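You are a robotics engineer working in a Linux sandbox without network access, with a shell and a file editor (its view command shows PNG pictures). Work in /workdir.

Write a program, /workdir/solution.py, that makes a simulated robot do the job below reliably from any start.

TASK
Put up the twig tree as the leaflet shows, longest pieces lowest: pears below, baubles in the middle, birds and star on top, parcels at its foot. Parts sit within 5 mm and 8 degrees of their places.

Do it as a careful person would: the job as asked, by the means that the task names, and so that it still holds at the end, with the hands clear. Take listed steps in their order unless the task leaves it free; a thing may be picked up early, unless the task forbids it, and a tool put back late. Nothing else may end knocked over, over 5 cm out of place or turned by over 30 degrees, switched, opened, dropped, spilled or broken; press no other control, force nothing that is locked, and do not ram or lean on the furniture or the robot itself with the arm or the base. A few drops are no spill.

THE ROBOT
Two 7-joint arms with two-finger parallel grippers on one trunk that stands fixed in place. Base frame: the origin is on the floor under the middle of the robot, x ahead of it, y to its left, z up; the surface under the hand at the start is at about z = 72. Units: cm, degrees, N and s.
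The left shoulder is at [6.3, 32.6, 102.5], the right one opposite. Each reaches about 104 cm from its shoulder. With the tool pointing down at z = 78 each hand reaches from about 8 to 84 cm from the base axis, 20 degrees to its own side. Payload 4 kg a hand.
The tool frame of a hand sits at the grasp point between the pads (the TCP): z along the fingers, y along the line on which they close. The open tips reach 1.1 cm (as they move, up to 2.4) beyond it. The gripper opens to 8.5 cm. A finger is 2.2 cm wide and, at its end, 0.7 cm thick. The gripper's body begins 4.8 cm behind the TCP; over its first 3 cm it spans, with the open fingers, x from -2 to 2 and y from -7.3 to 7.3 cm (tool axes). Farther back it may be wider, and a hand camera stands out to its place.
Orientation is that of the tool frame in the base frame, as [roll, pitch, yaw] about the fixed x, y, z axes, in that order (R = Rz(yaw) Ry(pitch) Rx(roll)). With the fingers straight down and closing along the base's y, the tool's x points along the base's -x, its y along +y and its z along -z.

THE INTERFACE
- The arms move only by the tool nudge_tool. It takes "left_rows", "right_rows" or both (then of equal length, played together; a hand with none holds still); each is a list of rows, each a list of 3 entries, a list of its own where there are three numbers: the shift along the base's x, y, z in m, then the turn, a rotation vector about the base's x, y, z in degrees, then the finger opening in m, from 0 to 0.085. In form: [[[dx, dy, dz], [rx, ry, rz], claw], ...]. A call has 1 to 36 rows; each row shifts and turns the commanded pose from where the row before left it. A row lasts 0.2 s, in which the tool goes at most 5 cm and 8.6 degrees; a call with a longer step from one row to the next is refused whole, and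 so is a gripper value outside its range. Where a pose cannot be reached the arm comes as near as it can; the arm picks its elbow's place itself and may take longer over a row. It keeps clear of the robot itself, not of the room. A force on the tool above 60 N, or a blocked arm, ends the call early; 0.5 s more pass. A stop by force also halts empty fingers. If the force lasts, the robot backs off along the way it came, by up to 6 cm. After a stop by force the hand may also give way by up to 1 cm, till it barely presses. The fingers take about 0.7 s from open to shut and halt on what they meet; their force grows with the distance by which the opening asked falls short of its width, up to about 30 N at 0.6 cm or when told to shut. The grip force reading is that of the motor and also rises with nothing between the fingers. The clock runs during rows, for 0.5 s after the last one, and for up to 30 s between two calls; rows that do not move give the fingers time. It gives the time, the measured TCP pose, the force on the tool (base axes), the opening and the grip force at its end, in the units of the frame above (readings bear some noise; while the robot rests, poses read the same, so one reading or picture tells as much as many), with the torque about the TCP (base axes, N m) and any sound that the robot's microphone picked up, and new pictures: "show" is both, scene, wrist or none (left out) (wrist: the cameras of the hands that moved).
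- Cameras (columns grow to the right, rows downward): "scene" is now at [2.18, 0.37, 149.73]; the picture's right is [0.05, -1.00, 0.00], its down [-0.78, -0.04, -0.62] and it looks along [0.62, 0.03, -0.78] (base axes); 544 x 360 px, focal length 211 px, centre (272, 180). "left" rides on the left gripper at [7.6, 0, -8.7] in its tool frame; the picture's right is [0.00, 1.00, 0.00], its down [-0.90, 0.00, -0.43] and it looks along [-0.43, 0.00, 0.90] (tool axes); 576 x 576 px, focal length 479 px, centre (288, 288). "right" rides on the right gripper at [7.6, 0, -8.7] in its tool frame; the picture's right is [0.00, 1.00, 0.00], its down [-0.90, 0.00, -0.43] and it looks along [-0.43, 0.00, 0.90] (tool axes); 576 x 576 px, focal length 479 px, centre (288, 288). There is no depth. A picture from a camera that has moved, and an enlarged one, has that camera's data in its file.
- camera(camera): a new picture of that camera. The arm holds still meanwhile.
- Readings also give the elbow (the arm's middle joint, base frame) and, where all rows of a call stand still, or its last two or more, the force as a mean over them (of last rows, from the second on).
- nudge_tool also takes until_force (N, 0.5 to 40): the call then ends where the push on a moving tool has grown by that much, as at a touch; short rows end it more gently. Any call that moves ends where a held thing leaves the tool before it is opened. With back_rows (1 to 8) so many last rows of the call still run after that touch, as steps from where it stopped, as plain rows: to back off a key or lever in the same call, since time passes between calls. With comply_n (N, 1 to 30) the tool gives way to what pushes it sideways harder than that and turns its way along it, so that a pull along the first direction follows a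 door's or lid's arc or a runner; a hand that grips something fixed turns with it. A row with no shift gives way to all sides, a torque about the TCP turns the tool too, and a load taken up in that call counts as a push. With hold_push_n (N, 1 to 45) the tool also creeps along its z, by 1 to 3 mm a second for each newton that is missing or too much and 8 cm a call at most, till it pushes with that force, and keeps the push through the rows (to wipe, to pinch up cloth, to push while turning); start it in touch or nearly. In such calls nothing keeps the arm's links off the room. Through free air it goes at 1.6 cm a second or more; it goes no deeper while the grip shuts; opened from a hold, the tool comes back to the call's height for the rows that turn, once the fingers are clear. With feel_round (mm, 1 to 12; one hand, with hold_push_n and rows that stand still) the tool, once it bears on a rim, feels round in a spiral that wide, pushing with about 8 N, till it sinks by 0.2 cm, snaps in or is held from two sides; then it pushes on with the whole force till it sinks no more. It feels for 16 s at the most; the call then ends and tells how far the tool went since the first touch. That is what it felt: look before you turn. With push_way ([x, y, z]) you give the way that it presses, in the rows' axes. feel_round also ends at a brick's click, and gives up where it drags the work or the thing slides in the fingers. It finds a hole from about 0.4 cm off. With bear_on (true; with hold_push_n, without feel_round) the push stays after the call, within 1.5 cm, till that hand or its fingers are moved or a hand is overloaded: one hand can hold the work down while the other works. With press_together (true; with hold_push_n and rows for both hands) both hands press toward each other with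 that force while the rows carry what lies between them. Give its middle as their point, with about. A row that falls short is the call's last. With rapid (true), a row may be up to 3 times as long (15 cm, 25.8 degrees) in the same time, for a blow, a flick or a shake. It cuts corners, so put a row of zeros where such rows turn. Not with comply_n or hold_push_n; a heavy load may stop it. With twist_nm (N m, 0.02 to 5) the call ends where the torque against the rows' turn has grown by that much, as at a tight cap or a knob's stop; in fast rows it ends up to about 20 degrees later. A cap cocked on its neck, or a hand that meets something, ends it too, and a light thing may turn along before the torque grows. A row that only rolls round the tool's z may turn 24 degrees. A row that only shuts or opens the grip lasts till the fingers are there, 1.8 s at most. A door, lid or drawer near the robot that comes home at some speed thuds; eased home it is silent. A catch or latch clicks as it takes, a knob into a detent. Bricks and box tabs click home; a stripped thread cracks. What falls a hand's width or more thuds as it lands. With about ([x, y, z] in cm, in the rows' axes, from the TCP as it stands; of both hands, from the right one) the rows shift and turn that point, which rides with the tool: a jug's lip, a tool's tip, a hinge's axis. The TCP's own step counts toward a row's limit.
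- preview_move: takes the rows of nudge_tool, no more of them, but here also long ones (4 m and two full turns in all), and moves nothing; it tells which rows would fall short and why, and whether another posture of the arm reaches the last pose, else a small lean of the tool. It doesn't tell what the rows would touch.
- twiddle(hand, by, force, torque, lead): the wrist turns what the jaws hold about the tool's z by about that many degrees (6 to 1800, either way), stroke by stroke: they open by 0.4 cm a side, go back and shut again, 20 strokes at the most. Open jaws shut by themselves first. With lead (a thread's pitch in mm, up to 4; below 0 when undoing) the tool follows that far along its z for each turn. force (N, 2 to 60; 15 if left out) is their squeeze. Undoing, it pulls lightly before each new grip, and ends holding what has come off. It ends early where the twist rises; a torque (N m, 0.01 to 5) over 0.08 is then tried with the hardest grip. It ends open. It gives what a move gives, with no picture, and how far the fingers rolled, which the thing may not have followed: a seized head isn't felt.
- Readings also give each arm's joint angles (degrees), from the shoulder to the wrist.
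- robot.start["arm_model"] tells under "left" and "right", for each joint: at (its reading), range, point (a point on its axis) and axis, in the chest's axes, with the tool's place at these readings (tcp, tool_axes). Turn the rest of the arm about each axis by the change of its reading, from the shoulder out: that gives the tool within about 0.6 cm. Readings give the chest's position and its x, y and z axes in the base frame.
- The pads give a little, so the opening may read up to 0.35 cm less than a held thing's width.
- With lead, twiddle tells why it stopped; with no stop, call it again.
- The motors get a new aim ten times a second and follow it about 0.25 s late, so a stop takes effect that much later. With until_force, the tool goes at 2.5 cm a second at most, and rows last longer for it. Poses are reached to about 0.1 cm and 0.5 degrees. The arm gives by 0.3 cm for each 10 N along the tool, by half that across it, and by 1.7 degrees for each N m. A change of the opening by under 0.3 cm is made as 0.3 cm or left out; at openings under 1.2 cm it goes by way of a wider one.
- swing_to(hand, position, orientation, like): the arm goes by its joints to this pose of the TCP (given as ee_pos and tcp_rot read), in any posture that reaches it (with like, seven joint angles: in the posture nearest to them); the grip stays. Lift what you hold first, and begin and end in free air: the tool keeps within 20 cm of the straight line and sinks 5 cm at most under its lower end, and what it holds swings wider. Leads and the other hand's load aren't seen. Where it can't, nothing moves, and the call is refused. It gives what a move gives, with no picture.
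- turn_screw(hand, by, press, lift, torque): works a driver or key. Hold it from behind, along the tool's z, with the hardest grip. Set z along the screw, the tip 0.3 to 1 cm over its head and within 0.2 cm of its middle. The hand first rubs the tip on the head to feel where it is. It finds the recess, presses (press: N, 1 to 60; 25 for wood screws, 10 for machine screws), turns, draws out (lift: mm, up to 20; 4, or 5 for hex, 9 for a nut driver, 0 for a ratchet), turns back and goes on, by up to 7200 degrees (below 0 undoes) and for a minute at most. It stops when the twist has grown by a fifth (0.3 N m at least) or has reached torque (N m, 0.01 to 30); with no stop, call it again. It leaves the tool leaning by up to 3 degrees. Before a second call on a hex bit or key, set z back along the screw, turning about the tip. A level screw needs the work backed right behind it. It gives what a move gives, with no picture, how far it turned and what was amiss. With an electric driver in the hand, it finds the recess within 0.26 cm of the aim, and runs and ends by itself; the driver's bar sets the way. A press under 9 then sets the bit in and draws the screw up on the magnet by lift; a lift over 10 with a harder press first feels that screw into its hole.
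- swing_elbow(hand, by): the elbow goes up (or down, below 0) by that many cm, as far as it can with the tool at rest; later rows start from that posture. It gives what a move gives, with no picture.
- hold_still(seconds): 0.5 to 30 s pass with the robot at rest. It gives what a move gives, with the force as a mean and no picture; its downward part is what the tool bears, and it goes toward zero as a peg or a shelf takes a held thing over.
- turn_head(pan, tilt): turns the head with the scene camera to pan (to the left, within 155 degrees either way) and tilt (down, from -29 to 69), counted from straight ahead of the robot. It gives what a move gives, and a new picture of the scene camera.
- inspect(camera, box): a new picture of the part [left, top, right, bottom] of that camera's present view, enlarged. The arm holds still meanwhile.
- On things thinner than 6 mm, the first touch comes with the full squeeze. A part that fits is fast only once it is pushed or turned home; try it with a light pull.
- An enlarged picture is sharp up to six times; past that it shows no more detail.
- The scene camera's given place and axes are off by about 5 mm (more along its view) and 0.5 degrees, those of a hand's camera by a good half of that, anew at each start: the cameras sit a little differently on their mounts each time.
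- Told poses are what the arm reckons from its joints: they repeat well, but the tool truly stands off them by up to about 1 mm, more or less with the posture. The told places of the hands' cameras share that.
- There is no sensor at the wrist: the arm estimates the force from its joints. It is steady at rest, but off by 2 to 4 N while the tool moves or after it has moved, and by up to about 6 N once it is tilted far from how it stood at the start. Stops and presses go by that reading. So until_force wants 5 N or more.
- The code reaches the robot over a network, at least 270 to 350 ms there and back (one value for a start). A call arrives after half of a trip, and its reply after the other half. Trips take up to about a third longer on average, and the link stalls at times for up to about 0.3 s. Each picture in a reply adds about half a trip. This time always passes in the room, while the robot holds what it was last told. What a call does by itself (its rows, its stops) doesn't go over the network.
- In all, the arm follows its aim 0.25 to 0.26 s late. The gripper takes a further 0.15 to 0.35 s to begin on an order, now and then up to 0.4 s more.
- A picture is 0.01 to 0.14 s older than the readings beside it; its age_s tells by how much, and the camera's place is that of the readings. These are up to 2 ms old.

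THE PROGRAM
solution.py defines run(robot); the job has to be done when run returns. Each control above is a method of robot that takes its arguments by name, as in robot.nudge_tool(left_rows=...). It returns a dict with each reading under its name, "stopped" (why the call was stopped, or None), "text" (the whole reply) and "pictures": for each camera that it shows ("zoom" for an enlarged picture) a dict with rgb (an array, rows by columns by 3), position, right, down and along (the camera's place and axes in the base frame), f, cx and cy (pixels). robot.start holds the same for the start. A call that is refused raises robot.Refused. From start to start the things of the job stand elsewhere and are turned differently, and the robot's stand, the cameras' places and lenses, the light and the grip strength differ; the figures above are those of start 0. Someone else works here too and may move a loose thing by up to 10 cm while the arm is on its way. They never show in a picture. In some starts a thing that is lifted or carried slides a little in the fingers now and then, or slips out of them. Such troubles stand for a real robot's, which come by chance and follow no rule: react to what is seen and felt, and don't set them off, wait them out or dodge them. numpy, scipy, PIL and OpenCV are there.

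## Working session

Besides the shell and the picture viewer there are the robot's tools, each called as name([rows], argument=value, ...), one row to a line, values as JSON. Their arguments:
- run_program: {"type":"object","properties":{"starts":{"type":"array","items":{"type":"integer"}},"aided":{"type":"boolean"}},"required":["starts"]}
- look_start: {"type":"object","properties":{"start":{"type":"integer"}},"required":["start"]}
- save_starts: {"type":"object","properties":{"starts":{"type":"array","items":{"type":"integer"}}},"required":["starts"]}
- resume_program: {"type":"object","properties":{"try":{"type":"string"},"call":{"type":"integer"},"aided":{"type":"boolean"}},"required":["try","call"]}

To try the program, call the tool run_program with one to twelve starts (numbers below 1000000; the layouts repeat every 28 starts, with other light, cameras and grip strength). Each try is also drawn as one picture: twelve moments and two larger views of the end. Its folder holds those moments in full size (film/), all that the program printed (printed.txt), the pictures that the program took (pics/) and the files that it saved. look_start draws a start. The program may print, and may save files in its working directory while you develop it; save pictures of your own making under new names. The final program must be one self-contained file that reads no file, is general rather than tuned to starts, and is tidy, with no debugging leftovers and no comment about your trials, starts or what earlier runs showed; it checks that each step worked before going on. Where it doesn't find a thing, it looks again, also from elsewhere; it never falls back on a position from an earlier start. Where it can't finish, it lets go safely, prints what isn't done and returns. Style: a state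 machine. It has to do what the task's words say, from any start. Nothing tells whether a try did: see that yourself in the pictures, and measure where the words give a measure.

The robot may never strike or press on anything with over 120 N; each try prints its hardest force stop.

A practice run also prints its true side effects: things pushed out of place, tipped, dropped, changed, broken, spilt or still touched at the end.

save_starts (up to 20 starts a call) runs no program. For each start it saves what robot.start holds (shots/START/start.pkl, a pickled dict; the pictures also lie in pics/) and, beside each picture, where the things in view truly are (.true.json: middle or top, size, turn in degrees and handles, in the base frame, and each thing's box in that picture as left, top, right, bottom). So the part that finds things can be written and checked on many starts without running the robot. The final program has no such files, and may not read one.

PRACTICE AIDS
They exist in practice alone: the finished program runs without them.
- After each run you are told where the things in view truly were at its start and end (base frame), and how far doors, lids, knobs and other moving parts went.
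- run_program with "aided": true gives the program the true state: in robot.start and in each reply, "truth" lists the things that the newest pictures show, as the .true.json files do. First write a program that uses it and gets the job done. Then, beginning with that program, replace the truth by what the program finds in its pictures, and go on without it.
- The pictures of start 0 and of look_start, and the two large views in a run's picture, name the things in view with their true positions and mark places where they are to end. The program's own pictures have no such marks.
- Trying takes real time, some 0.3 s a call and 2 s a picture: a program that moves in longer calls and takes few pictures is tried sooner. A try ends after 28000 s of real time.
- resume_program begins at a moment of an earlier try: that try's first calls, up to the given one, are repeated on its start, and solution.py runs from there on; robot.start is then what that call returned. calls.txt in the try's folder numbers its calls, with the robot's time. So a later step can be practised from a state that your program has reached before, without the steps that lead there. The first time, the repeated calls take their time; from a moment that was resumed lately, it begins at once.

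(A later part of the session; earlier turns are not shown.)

View /workdir/view/a.png

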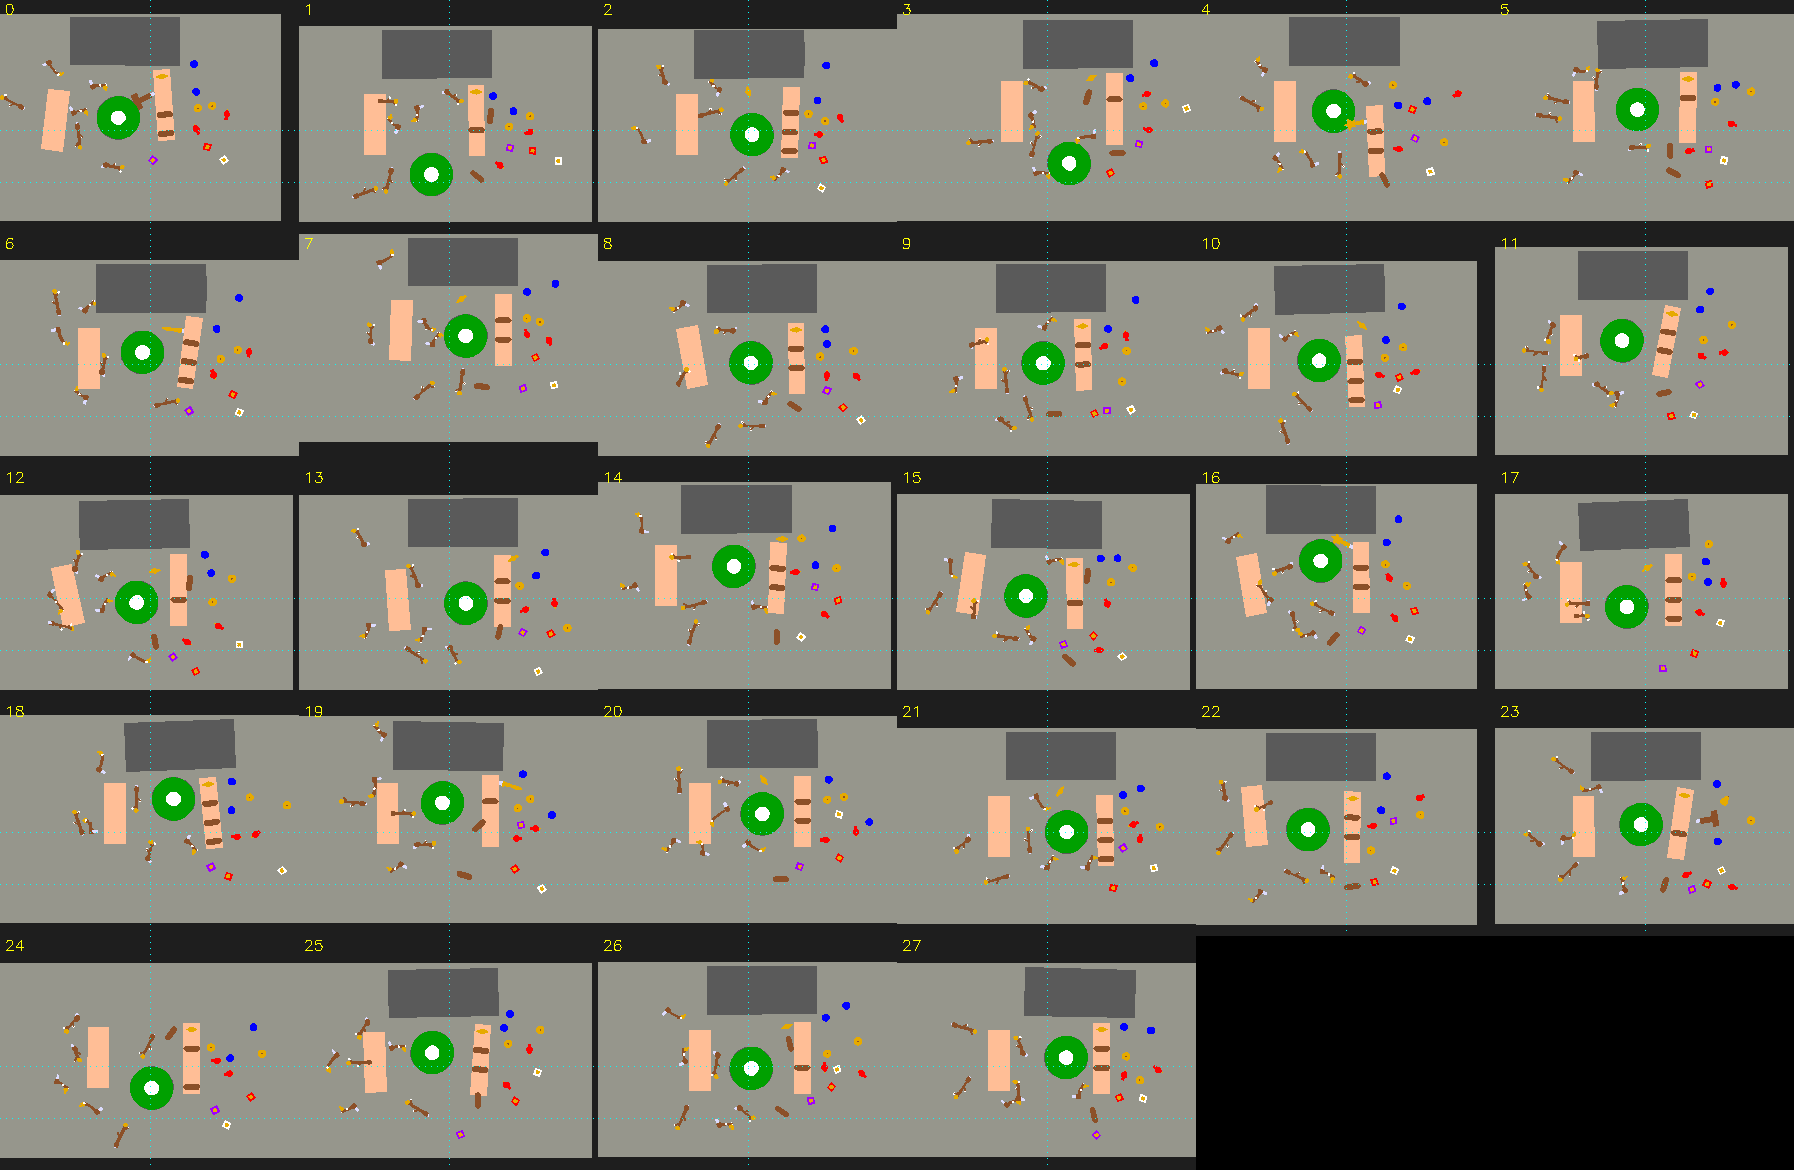

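```bash
cd /workdir && ls -la . src tools exp view runs | head -150 && wc -l src/*.py tools/*.py
```

```text
.:
total 84
drwxr-xr-x 10 agent agent  4096 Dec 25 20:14 .
drwxr-xr-x 22 root  root   4096 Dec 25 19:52 ..
drwxr-xr-x  2 agent agent  4096 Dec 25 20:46 exp
drwxr-xr-x  2 agent agent  4096 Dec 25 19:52 pics
drwxr-xr-x 41 agent agent  4096 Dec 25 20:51 runs
drwxr-xr-x 30 agent agent  4096 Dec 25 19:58 shots
-rw-r--r--  1 agent agent 44345 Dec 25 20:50 solution.py
drwxr-xr-x  2 agent agent  4096 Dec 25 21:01 src
drwxr-xr-x  3 agent agent  4096 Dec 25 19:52 start0
drwxr-xr-x  2 agent agent  4096 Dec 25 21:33 tools
drwxr-xr-x  2 agent agent  4096 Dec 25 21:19 view

exp:
total 40
drwxr-xr-x  2 agent agent 4096 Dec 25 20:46 .
drwxr-xr-x 10 agent agent 4096 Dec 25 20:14 ..
-rw-r--r--  1 agent agent 1102 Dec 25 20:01 e1.py
-rw-r--r--  1 agent agent 1193 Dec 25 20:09 e2.py
-rw-r--r--  1 agent agent 2405 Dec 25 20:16 e3.py
-rw-r--r--  1 agent agent 2865 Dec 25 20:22 e4.py
-rw-r--r--  1 agent agent  878 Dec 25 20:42 e5.py
-rw-r--r--  1 agent agent 2424 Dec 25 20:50 e6.py
-rw-r--r--  1 agent agent 4470 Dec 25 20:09 lib0.py

runs:
total 164
drwxr-xr-x 41 agent agent 4096 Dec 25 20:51 .
drwxr-xr-x 10 agent agent 4096 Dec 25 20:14 ..
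drwxr-xr-x  3 agent agent 4096 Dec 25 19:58 003_start1
drwxr-xr-x  4 agent agent 4096 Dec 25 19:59 004_start0
drwxr-xr-x  4 agent agent 4096 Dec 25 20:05 005_start0
drwxr-xr-x  4 agent agent 4096 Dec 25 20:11 006_start0
drwxr-xr-x  4 agent agent 4096 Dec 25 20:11 006_start12
drwxr-xr-x  4 agent agent 4096 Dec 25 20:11 006_start2
drwxr-xr-x  4 agent agent 4096 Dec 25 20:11 006_start24
drwxr-xr-x  4 agent agent 4096 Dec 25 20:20 007_start0
drwxr-xr-x  4 agent agent 4096 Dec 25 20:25 008_start0
drwxr-xr-x  4 agent agent 4096 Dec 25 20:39 009_start0
drwxr-xr-x  4 agent agent 4096 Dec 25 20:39 009_start3
drwxr-xr-x  4 agent agent 4096 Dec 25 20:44 010_start0
drwxr-xr-x  4 agent agent 4096 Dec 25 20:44 010_start1
drwxr-xr-x  4 agent agent 4096 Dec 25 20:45 010_start2
drwxr-xr-x  4 agent agent 4096 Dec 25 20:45 010_start3
drwxr-xr-x  4 agent agent 4096 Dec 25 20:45 010_start4
drwxr-xr-x  4 agent agent 4096 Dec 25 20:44 010_start5
drwxr-xr-x  4 agent agent 4096 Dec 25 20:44 010_start6
drwxr-xr-x  4 agent agent 4096 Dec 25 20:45 010_start7
drwxr-xr-x  4 agent agent 4096 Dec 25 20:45 010_start8
drwxr-xr-x  4 agent agent 4096 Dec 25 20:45 010_start9
drwxr-xr-x  4 agent agent 4096 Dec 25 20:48 011_start10
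drwxr-xr-x  4 agent agent 4096 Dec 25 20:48 011_start11
drwxr-xr-x  4 agent agent 4096 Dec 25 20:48 011_start12
drwxr-xr-x  4 agent agent 4096 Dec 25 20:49 011_start13
drwxr-xr-x  4 agent agent 4096 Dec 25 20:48 011_start14
drwxr-xr-x  4 agent agent 4096 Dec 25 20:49 011_start15
drwxr-xr-x  4 agent agent 4096 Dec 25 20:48 011_start16
drwxr-xr-x  4 agent agent 4096 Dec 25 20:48 011_start17
drwxr-xr-x  4 agent agent 4096 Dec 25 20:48 011_start18
drwxr-xr-x  4 agent agent 4096 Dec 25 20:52 012_start19
drwxr-xr-x  4 agent agent 4096 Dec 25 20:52 012_start20
drwxr-xr-x  4 agent agent 4096 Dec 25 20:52 012_start21
drwxr-xr-x  4 agent agent 4096 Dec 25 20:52 012_start22
drwxr-xr-x  4 agent agent 4096 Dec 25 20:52 012_start23
drwxr-xr-x  4 agent agent 4096 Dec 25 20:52 012_start24
drwxr-xr-x  4 agent agent 4096 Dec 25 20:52 012_start25
drwxr-xr-x  4 agent agent 4096 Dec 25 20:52 012_start26
drwxr-xr-x  4 agent agent 4096 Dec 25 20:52 012_start27

src:
total 80
drwxr-xr-x  2 agent agent  4096 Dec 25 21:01 .
drwxr-xr-x 10 agent agent  4096 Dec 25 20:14 ..
-rw-r--r--  1 agent agent  7662 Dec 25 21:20 a_geom.py
-rw-r--r--  1 agent agent  9724 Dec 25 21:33 b_kit.py
-rw-r--r--  1 agent agent 11932 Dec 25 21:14 c_fit.py
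-rw-r--r--  1 agent agent 16905 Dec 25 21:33 d_find.py
-rw-r--r--  1 agent agent  9843 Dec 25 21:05 e_arm.py
-rw-r--r--  1 agent agent  5395 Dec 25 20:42 f_route.py

tools:
total 104
drwxr-xr-x  2 agent agent 4096 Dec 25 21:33 .
drwxr-xr-x 10 agent agent 4096 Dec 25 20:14 ..
-rw-r--r--  1 agent agent  153 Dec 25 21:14 all.sh
-rw-r--r--  1 agent agent  607 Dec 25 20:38 build.py
-rw-r--r--  1 agent agent 2390 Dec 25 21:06 common.py
-rw-r--r--  1 agent agent 2114 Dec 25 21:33 detect.py
-rw-r--r--  1 agent agent 1293 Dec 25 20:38 dev.py
-rw-r--r--  1 agent agent 1101 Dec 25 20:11 dls.py
-rw-r--r--  1 agent agent  903 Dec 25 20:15 fitbase.py
-rw-r--r--  1 agent agent  996 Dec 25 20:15 fitbase2.py
-rw-r--r--  1 agent agent 1956 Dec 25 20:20 fitbr.py
-rw-r--r--  1 agent agent 2236 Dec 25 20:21 fitbr2.py
-rw-r--r--  1 agent agent 1889 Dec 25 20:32 fitfing.py
-rw-r--r--  1 agent agent 4366 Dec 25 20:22 fitrest.py
-rw-r--r--  1 agent agent 2165 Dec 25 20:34 fitstar.py
-rw-r--r--  1 agent agent  921 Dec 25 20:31 gripgrid.py
-rw-r--r--  1 agent agent 1037 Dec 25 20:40 load.py
-rw-r--r--  1 agent agent  518 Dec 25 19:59 mont.py
-rw-r--r--  1 agent agent 3671 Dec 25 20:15 shapefit.py
-rw-r--r--  1 agent agent  632 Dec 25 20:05 showlog.py
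-rw-r--r--  1 agent agent  888 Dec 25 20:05 stats.py
-rw-r--r--  1 agent agent  328 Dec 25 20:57 surveys.py
-rw-r--r--  1 agent agent 3464 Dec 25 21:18 train.py
-rw-r--r--  1 agent agent 1477 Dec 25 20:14 tri1.py
-rw-r--r--  1 agent agent 1070 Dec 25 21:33 worlds.py

view:
total 24752
drwxr-xr-x  2 agent agent     4096 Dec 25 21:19 .
drwxr-xr-x 10 agent agent     4096 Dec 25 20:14 ..
-rw-r--r--  1 agent agent   160038 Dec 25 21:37 a.png
-rw-r--r--  1 agent agent     2773 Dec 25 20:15 cal006.pkl
-rw-r--r--  1 agent agent  3130115 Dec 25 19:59 m0.png
-rw-r--r--  1 agent agent  3199382 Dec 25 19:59 m1.png
-rw-r--r--  1 agent agent 18595992 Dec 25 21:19 paints.pkl
-rw-r--r--  1 agent agent      614 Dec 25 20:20 po.pkl
-rw-r--r--  1 agent agent     5222 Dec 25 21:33 world0.pkl
-rw-r--r--  1 agent agent     5222 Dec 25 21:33 world1.pkl
-rw-r--r--  1 agent agent     5222 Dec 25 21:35 world10.pkl
-rw-r--r--  1 agent agent     5222 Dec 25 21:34 world11.pkl
-rw-r--r--  1 agent agent     5225 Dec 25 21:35 world12.pkl
-rw-r--r--  1 agent agent     5222 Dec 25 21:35 world13.pkl
-rw-r--r--  1 agent agent     5222 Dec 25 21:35 world14.pkl
-rw-r--r--  1 agent agent     5222 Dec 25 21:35 world15.pkl
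-rw-r--r--  1 agent agent     5222 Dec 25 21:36 world16.pkl
-rw-r--r--  1 agent agent     5026 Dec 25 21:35 world17.pkl
-rw-r--r--  1 agent agent     5222 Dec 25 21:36 world18.pkl
-rw-r--r--  1 agent agent     5222 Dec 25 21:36 world19.pkl
-rw-r--r--  1 agent agent     5225 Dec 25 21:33 world2.pkl
-rw-r--r--  1 agent agent     5225 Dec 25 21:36 world20.pkl
-rw-r--r--  1 agent agent     5225 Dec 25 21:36 world21.pkl
-rw-r--r--  1 agent agent     5222 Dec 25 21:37 world22.pkl
-rw-r--r--  1 agent agent     5222 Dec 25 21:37 world23.pkl
-rw-r--r--  1 agent agent     5018 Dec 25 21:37 world24.pkl
-rw-r--r--  1 agent agent     5222 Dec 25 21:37 world25.pkl
-rw-r--r--  1 agent agent     5222 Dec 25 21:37 world26.pkl
-rw-r--r--  1 agent agent     5222 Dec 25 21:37 world27.pkl
-rw-r--r--  1 agent agent     5222 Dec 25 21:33 world3.pkl
-rw-r--r--  1 agent agent     5222 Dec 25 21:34 world4.pkl
-rw-r--r--  1 agent agent     5222 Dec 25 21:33 world5.pkl
-rw-r--r--  1 agent agent     5225 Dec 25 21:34 world6.pkl
-rw-r--r--  1 agent agent     5225 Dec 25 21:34 world7.pkl
-rw-r--r--  1 agent agent     5225 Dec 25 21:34 world8.pkl
-rw-r--r--  1 agent agent     5222 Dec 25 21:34 world9.pkl
  213 src/a_geom.py
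  186 src/b_kit.py
  220 src/c_fit.py
  320 src/d_find.py
  192 src/e_arm.py
  106 src/f_route.py
    8 tools/build.py
   40 tools/common.py
   33 tools/detect.py
   25 tools/dev.py
   15 tools/dls.py
   12 tools/fitbase.py
   12 tools/fitbase2.py
   15 tools/fitbr.py
   23 tools/fitbr2.py
   25 tools/fitfing.py
   44 tools/fitrest.py
   27 tools/fitstar.py
   14 tools/gripgrid.py
   18 tools/load.py
   12 tools/mont.py
   47 tools/shapefit.py
   10 tools/showlog.py
   21 tools/stats.py
    7 tools/surveys.py
   49 tools/train.py
   13 tools/tri1.py
   12 tools/worlds.py
 1719 total
```

```bash
cd /workdir && cat src/a_geom.py src/b_kit.py
```

```text
import enum
import functools
import itertools

import cv2
import numpy as np
from scipy import ndimage
from scipy.spatial import ConvexHull
from scipy.spatial.distance import cdist
from scipy.spatial.transform import Rotation

cv2.setNumThreads(1)


class Trouble(Exception):
    """A step did not work out."""


# ---------------------------------------------------------------------------
# Geometry. Lengths are in cm, angles in degrees; a pose is a 4 x 4 matrix.
# ---------------------------------------------------------------------------

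EX, EY, EZ = np.eye(3)


def unit(v):
    v = np.asarray(v, float)
    return v / np.maximum(np.linalg.norm(v, axis=-1, keepdims=True), 1e-12)


def turn(rotvec):
    """Rotation matrix of a rotation vector in degrees."""
    return cv2.Rodrigues(np.radians(np.asarray(rotvec, float)))[0]


def turn_vector(rot):
    return Rotation.from_matrix(rot).as_rotvec(degrees=True)


def angle(a, b):
    """Angle between two directions."""
    return float(np.degrees(np.arccos(np.clip(unit(a) @ unit(b), -1, 1))))


def pose(at=(0, 0, 0), rot=None):
    t = np.eye(4)
    t[:3, 3] = at
    if rot is not None:
        t[:3, :3] = rot
    return t


def yawed(yaw, at=(0, 0, 0)):
    return pose(at, turn(EZ * yaw))


def inv(t):
    return pose(-t[:3, :3].T @ t[:3, 3], t[:3, :3].T)


def apply(t, points):
    return np.asarray(points, float) @ t[:3, :3].T + t[:3, 3]


def shifted(t, by):
    return pose(t[:3, 3] + by, t[:3, :3])


def frame(z, y):
    """Rotation with this z axis and a y axis as near to y as can be."""
    z = unit(z)
    x = unit(np.cross(y, z))
    return np.column_stack([x, np.cross(z, x), z])


def gap(a, b):
    """Distance and angle between two poses."""
    cos = (np.trace(a[:3, :3].T @ b[:3, :3]) - 1) / 2
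    return float(np.linalg.norm(a[:3, 3] - b[:3, 3])), float(np.degrees(np.arccos(np.clip(cos, -1, 1))))


def yaw_of(t):
    return float(np.degrees(np.arctan2(t[1, 0], t[0, 0])))


def wrap(degrees):
    return (degrees + 180.0) % 360.0 - 180.0


def bearing(azimuth, elevation=0.0):
    a, e = np.radians([azimuth, elevation])
    return np.array([np.cos(a) * np.cos(e), np.sin(a) * np.cos(e), np.sin(e)])


def directions(count):
    """Unit vectors spread evenly over the sphere."""
    k = np.arange(count) + 0.5
    z = 1 - 2 * k / count
    a = k * np.pi * (3 - np.sqrt(5))
    return np.column_stack([np.sqrt(1 - z * z) * np.cos(a), np.sqrt(1 - z * z) * np.sin(a), z])


def farthest(points, count):
    """So many of the points, spread as widely as can be."""
    spans, chosen = np.full(len(points), np.inf), [0]
    while len(chosen) < min(count, len(points)):
        spans = np.minimum(spans, np.linalg.norm(points - points[chosen[-1]], axis=1))
        chosen.append(spans.argmax())
    return points[chosen]


def ring(radius, z, count=24, x=0.0):
    a = np.arange(count) * 2 * np.pi / count
    return np.column_stack([x + radius * np.cos(a), radius * np.sin(a), np.full(count, z)])


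def square(half, z, x=0.0, y=0.0):
    return np.array([[x - half, y - half, z], [x + half, y - half, z],
                     [x + half, y + half, z], [x - half, y + half, z]])


def box(low, high, rounding=0.0):
    low, high = np.add(low, rounding), np.subtract(high, rounding)
    corners = np.array(list(itertools.product(*zip(low, high))))
    if not rounding:
        return corners
    signs = np.array(list(itertools.product((-1, 1), repeat=3)))
    octant = unit([p for p in itertools.product((0, 1), repeat=3) if any(p)])
    return (corners[:, None] + rounding * signs[:, None] * octant).reshape(-1, 3)


def ball(centre, radius, count=80):
    return np.add(centre, radius * directions(count))


def rod(a, b, radius_a, radius_b, count=12):
    rot = frame(np.subtract(b, a), (0.0, 1.0, 0.001))
    return np.vstack([a + ring(radius_a, 0, count) @ rot.T, b + ring(radius_b, 0, count) @ rot.T])


def lathe(profile, count=24, x=0.0):
    """Points of a body turned about z from (radius, z) pairs."""
    return np.vstack([ring(r, z, count, x) for r, z in profile])


def rim(loop, normal=EZ):
    """The sides of a closed loop, as marks on a face with this normal."""
    return [(a, b, normal) for a, b in zip(loop, np.roll(loop, -1, axis=0))]


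class Shape:
    """A rigid thing: convex solids, each (points, paint), and marks, each (end, end, face normal).

    The `blind` solids cover what is behind them but show no edges; the `frail` ones give way to a touch.
    """

    def __init__(self, solids, marks=(), blind=(), frail=()):
        self.solids = [np.asarray(points, float) for points, _ in solids]
        self.paints = np.array([paint for _, paint in solids])
        self.marks = np.array(marks, float).reshape(-1, 3, 3)
        self.blind = set(blind)
        self.firm = [k for k in range(len(solids)) if k not in frail]
        self.points = np.vstack(self.solids)
        self.firm_points = np.vstack([self.solids[k] for k in self.firm])
        self.centre = (self.points.min(0) + self.points.max(0)) / 2
        self.half = np.ptp(self.points, axis=0) / 2
        self.radius = np.linalg.norm(self.points - self.centre, axis=1).max()
        planes = [self._planes(points) for points in self.solids]
        self.first_plane = np.cumsum([0] + [len(p) for p in planes])[:-1]
        self.planes = np.vstack(planes).astype(np.float32)
        self._skins = {}

    @staticmethod
    def _planes(points):
        planes = np.unique(ConvexHull(points).equations.round(3), axis=0)
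        if len(planes) > 48:
            normals = np.vstack([directions(42), np.eye(3), -np.eye(3)])
            planes = np.column_stack([normals, -(points @ normals.T).max(0)])
        return planes

    def heights(self, points):
        """How far each point lies outside the firm solids, at least (below 0: inside)."""
        over = self.planes[:, :3] @ np.asarray(points, np.float32).T + self.planes[:, 3:]
        ends = np.r_[self.first_plane, len(over)]
        return np.min([over[ends[k]:ends[k + 1]].max(0) for k in self.firm], axis=0)

    def crossings(self, eye, points):
        """Where the sight lines (0 at the eye, 1 at the points) enter each solid; inf where they miss it."""
        height = self.planes[:, :3] @ eye.astype(np.float32) + self.planes[:, 3]
        rate = (points - eye).astype(np.float32) @ self.planes[:, :3].T
        rate[np.abs(rate) < 1e-9] = 1e-9
        t = -height / rate
        enter = np.maximum.reduceat(np.where(rate < 0, t, np.float32(0)), self.first_plane, axis=1)
        leave = np.minimum.reduceat(np.where(rate > 0, t, np.float32(1e9)), self.first_plane, axis=1)
        return np.where((0 < enter) & (enter < leave), enter, np.inf)

    def skin(self, spacing):
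        """Points spread over the outer surface, about this far apart."""
        if spacing not in self._skins:
            cloud = []
            for points in (self.solids[k] for k in self.firm):
                for a, b, c in points[ConvexHull(points).simplices]:
                    sides = np.linalg.norm([b - c, c - a, a - b], axis=1)
                    a, b, c = np.array([a, b, c])[np.argsort(sides)]
                    along = np.linspace(0, 1, int(sides.max() / spacing * 2) + 2)[:, None, None]
                    across = np.linspace(0, 1, int(sides.min() / spacing * 2) + 2)[None, :, None]
                    cloud.append((a + along * (b - a + across * (c - b))).reshape(-1, 3))
            cloud = np.vstack(cloud)
            cloud = cloud[np.unique(np.floor(cloud / spacing).astype(int), axis=0, return_index=True)[1]]
            self._skins[spacing] = cloud[self.heights(cloud) > -0.05]
        return self._skins[spacing]


# ---------------------------------------------------------------------------
# The shapes of the kit and of the gripper. A part's origin is the face it is seated on, z is up.
# ---------------------------------------------------------------------------

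TABLE, RACK_TOP = 72.0, 74.2
PLAIN, BARK, GOLD, WHITE, RED, BLUE, PURPLE, GREEN, WOOD, BLACK, STEEL, UNSEEN = range(12)
RECESSES = [(-4.8, -3.0), (0.0, -5.6), (4.8, -3.0)]


def peg(half, length):
    """A square peg with a chamfered end: its solid and its marks."""
    corners = square(half, 0.25 - length)
    solid = np.vstack([square(half, 0), corners, square(half - 0.11, -length)])
    return (solid, STEEL), [(c * [1, 1, 0], c, unit(c * [1, 1, 0])) for c in corners]


def base_shape():
    solids = [(lathe([(8.2, 0), (8.2, 1.4)], 48), PLAIN), (lathe([(8.1, 1.4), (8.1, 2.0)], 48), GREEN),
              (lathe([(2.1, 2.0), (2.4, 3.8)], 32), WHITE), (lathe([(2.6, 3.8), (2.6, 5.2)], 32), WHITE)]
    marks = rim(ring(8.1, 2.0, 48)) + rim(ring(2.6, 5.2, 32)) + rim(square(0.52, 5.2))
    for x, y in RECESSES:
        solids.append((box((x - 1.2, y - 1.2, 1.4), (x + 1.2, y + 1.2, 1.9)), BLACK))
        marks += rim(square(1.27, 2.0, x, y))
    return Shape(solids, marks, blind=(4, 5, 6))


def rack_shape(half_length, half_width):
    top = np.array([[-1, -1, 1], [1, -1, 1], [1, 1, 1], [-1, 1, 1]]) * [half_length, half_width, RACK_TOP - TABLE]
    return Shape([(np.vstack([top, top * [1, 1, 0]]), WOOD)], rim(top))


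def leaflet_shape():
    """The leaflet on its stand, its printed side toward -x, with the green plates of its lowest pictures."""
    face = np.array([[0, -21, 0.2], [0, 21, 0.2], [9, 21, 26.5], [9, -21, 26.5]])
    lean = turn(EY * 18.9)
    plates = [(box((0, y - wide, up - high), (0.1, y + wide, up + high)) @ lean.T, GREEN)
              for y, up, wide, high in ((-15, 4.9, 1.9, 2.0), (-5, 2.4, 1.6, 0.5), (5, 2.0, 1.1, 0.4), (15, 2.0, 1.1, 0.4))]
    stand = np.vstack([face, face * [-1, 1, 1] + 18.2 * EX])
    return Shape([(stand, PLAIN)] + plates, rim(face, -lean @ EX), blind=range(1, 5))


def trunk_shape(height):
    end = np.array([2.0 * EX + 0.96 * bearing(a) for a in range(-90, 91, 30)])
    top = np.vstack([end, -end]) + height * EZ
    foot, creases = peg(0.5, 1.6)
    solids = [(np.vstack([top, top - 1.8 * EZ]), BARK), (lathe([(0.92, 0), (0.92, height - 1.8)], 12), BARK), foot]
    sockets = rim(square(0.52, height)) + rim(square(0.32, height, 2.0)) + rim(square(0.32, height, -2.0))
    return Shape(solids, rim(top) + sockets + creases)


def twig_bends(length):
    return np.array([[0, 0, 0.8], [0.39 * length, 0, 1.0], [0.8 * length, 0, 1.72], [length, 0, 2.7]])


def branch_shape(length):
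    bends = twig_bends(length)
    foot, creases = peg(0.3, 1.8)
    solids = [(box((-0.7, -0.65, 0), (0.7, 0.65, 1.5), 0.2), BARK), foot,
              (lathe([(0.41, 2.6), (0.71, 3.3)], 16, length), GOLD),
              (lathe([(0.25, 3.3), (0.25, 4.15), (0.09, 4.4)], 10, length), GOLD)]
    solids += [(rod(a, b, 0.35, 0.35, 10), BARK) for a, b in zip(bends, bends[1:])]
    for fork, berry in ((bends[1], bends[1] + [1.3, 1.4, 0.5]), (bends[2], bends[2] + [1.27, -1.4, 0.5])):
        solids += [(rod(fork, berry, 0.16, 0.16, 6), BARK), (ball(berry, 0.26, 24), WHITE)]
    return Shape(solids, rim(ring(0.71, 3.3, 16, length)) + creases, frail=range(7, 11))


def star_shape():
    foot, creases = peg(0.5, 1.6)
    solids = [foot, (lathe([(0.9, 0), (0.63, 0.5)], 16), GOLD), (lathe([(0.63, 0.5), (0.59, 2), (0.32, 4.2)], 16), GOLD)]
    for ray in range(0, 360, 72):
        corners = [(0, 0, 0.6), (ray - 36, 1.0, 0.5), (ray + 36, 1.0, 0.5), (ray, 2.2, 0.15)]
        solids.append(([5.2 * EZ + r * turn(EY * a) @ EZ + s * t * EY for a, r, t in corners for s in (-1, 1)], GOLD))
    return Shape(solids, creases)


def hollow_foot(radius):
    return rim(ring(radius, 0), -EZ) + rim(ring(0.5, 0), -EZ) + rim(ring(0.3, 0.25, 12), -EZ)


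def pear_shape():
    return Shape([(lathe([(0.8, 0), (1.24, 0.4), (1.39, 1.0), (1.24, 1.6), (0.69, 2.5)]), GOLD),
                  (lathe([(0.69, 2.5), (0.55, 3.0), (0.3, 3.3)], 16), GOLD),
                  (lathe([(0.1, 3.3), (0.1, 3.8)], 6), BARK)], hollow_foot(0.8))


def bauble_shape():
    profile = [(0.75, 0), (1.15, 0.45), (1.31, 1.05), (1.14, 1.65), (0.84, 2.05), (0.44, 2.27), (0.05, 2.33)]
    return Shape([(lathe(profile), BLUE)], hollow_foot(0.75))


def bird_shape():
    tail = [(x, s * half, z + t) for x, z, half in ((-0.8, 1.45, 0.45), (-2.0, 2.25, 0.45))
            for s in (-1, 1) for t in (-0.15, 0.15)]
    return Shape([(lathe([(0.77, 0), (1.03, 0.45), (1.06, 0.9), (1.03, 1.3), (0.86, 1.7), (0.42, 2.07)]), RED),
                  (ball((0.71, 0, 2.2), 0.6), RED), (tail, RED),
                  (rod(np.array([1.2, 0, 2.2]), np.array([1.78, 0, 2.2]), 0.2, 0.02, 6), GOLD)], hollow_foot(0.77))


def parcel_shape(paint):
    bow = [(ball(corner, 0.29, 20), GOLD) for corner in square(0.29, 2.4)]
    marks = rim(square(1.18, 2.4))
    for rot in (turn(EZ * a) for a in range(0, 360, 90)):
        for y in (-0.224, 0.224):
            marks += [(rot @ (0.6, y, 2.4), rot @ (1.2, y, 2.4), EZ), (rot @ (1.2, y, 0), rot @ (1.2, y, 2.4), rot @ EX)]
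    return Shape([(box((-1.2, -1.2, 0), (1.2, 1.2, 2.4), 0.04), paint)] + bow, marks)


def finger_tip(width):
    """How far the finger tips reach beyond the TCP at this opening."""
    return np.sqrt(5.66 ** 2 - (width / 2 - 0.6) ** 2) - 3.16


def finger_pair(width, corners):
    """Both fingers' copies of a solid, from (half breadth, out from the pad's face, back from the tip)."""
    return [([(e * x, s * (width / 2 + y), finger_tip(width) - z) for x, y, z in corners for e in (-1, 1)], BLACK)
            for s in (-1, 1)]


def pads(width):
    edge = [(1.1, 3.75), (1.1, 0.5), (1.03, 0.25), (0.85, 0.07), (0.6, 0)]
    return finger_pair(width, [(x, y, z) for x, z in edge for y in (0, 0.66)])


@functools.cache
def finger_shape(width):
    """The fingers as their own camera sees them."""
    backing = [(0.69, y, z) for y, z in ((0.5, 3.75), (1.35, 3.75), (1.35, 1.13), (1.15, 0.64), (0.5, 0.64))]
    knuckle = [(1.9, y, z) for y in (-0.1, 3.2) for z in (3.3, 6.0)]
    return Shape(pads(width) + finger_pair(width, backing) + finger_pair(width, knuckle), blind=(4, 5))


@functools.cache
def gripper_shape(width):
    """The whole hand, a little ample behind the fingers."""
    backing = [(0.75, 0.6, 0.6), (0.75, 1.25, 0.6), (0.75, 1.45, 1.1), (1.45, 0.1, 3.75), (1.45, 3.3, 4.4),
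               (1.45, 0.1, 5.0)]
    inward, outward, back = 0.6 - width / 2, 7.1 - width / 2, finger_tip(width) + 9.3
    links = [(2.1, 0, 3.6), (2.1, 3.4, 4.4), (2.1, inward, back), (2.1, outward, back), (2.1, outward, back - 3.3)]
    palm = [(x, s * y, z) for x in (-2.1, 2.1) for s in (-1, 1) for y, z in ((2.3, -4.6), (4.4, -8), (4.4, -10.2))]
    body = [palm, lathe([(4.2, -9.9), (4.2, -20)], 10), box((3, -1.7, -13), (10.3, 1.7, -8.72)),
            box((3, -5, -16.6), (8, 5, -13.2)), box((-5.6, -1.7, -12.3), (-2.5, 1.7, -7.6))]
    return Shape(pads(width) + finger_pair(width, backing) + finger_pair(width, links) + [(b, BLACK) for b in body])


def gripper(width):
    return gripper_shape(round(float(np.clip(width, 0, 8.5)), 1))




class Kind:
    """A sort of thing. `anchor` is (point, paint, width) of a lump to find it by; `folds` is how often it
    repeats in a turn about z (0: it is round); a `flat` one always stands on the table."""

    def __init__(self, name, shape, anchor, folds=1, flat=False, holds=()):
        self.name, self.shape, self.folds, self.flat, self.holds = name, shape, folds, flat, holds
        self.anchor = (np.array(anchor[0], float),) + anchor[1:]
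        self.twins = [yawed(360 * k / (folds or 12)) for k in range(folds or 12)]
        probes, paints = [], []
        for points, paint in ((shape.solids[k], shape.paints[k]) for k in shape.firm if shape.paints[k] != PLAIN):
            skin = Shape([(points, paint)]).skin(0.4)
            spread = farthest(skin, int(np.clip(4 * np.linalg.norm(np.ptp(points, axis=0)), 2, 40)))
            probes += list(spread + 0.2 * unit((points.mean(0) - spread) / np.ptp(points, axis=0) ** 2))
            paints += [paint] * len(spread)
        self.probes, self.probe_paints = np.array(probes, np.float32), np.array(paints)

    def apart(self, a, b):
        """How far two poses of this kind differ, in cm at the worst point."""
        probes = self.probes[::4]
        return min(np.linalg.norm(apply(a @ twin, probes) - apply(b, probes), axis=1).max() for twin in self.twins)


BASE = Kind("base", base_shape(), ((0, 0, 4.5), WHITE, 3.5), flat=True)
RACKS = [Kind("trunk holder", rack_shape(13.5, 3), ((0, 0, 1.8), WOOD, 4), 2, True),
         Kind("branch rack", rack_shape(11.5, 4), ((0, 0, 1.8), WOOD, 4), 2, True)]
LEAFLET = Kind("leaflet", leaflet_shape(), ((1.6, -15, 4.6), GREEN, 2.5), flat=True)
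PARCELS = [Kind(f"{name} parcel", parcel_shape(paint), ((0, 0, 1.2), paint, 2), 4)
           for name, paint in (("red", RED), ("white", WHITE), ("purple", PURPLE))]
TRUNKS = [Kind(f"{name} trunk piece", trunk_shape(height), ((0, 0, height - 0.9), BARK, 1.5), 2)
          for name, height in (("long", 6.4), ("medium", 5.0), ("short", 3.6))]
BRANCHES = [Kind(f"{name} branch", branch_shape(length), ((length, 0, 3.3), GOLD, 0.9))
            for name, length in (("long", 7.9), ("medium", 6.0), ("short", 4.1))]
STAR = Kind("star", star_shape(), ((0, 0, 5.2), GOLD, 1.5), 2)
ORNAMENTS = [Kind("pear", pear_shape(), ((0, 0, 1.3), GOLD, 1.8), 0),
             Kind("bauble", bauble_shape(), ((0, 0, 1.1), BLUE, 1.8), 0),
             Kind("bird", bird_shape(), ((0, 0, 1.2), RED, 1.6))]
```

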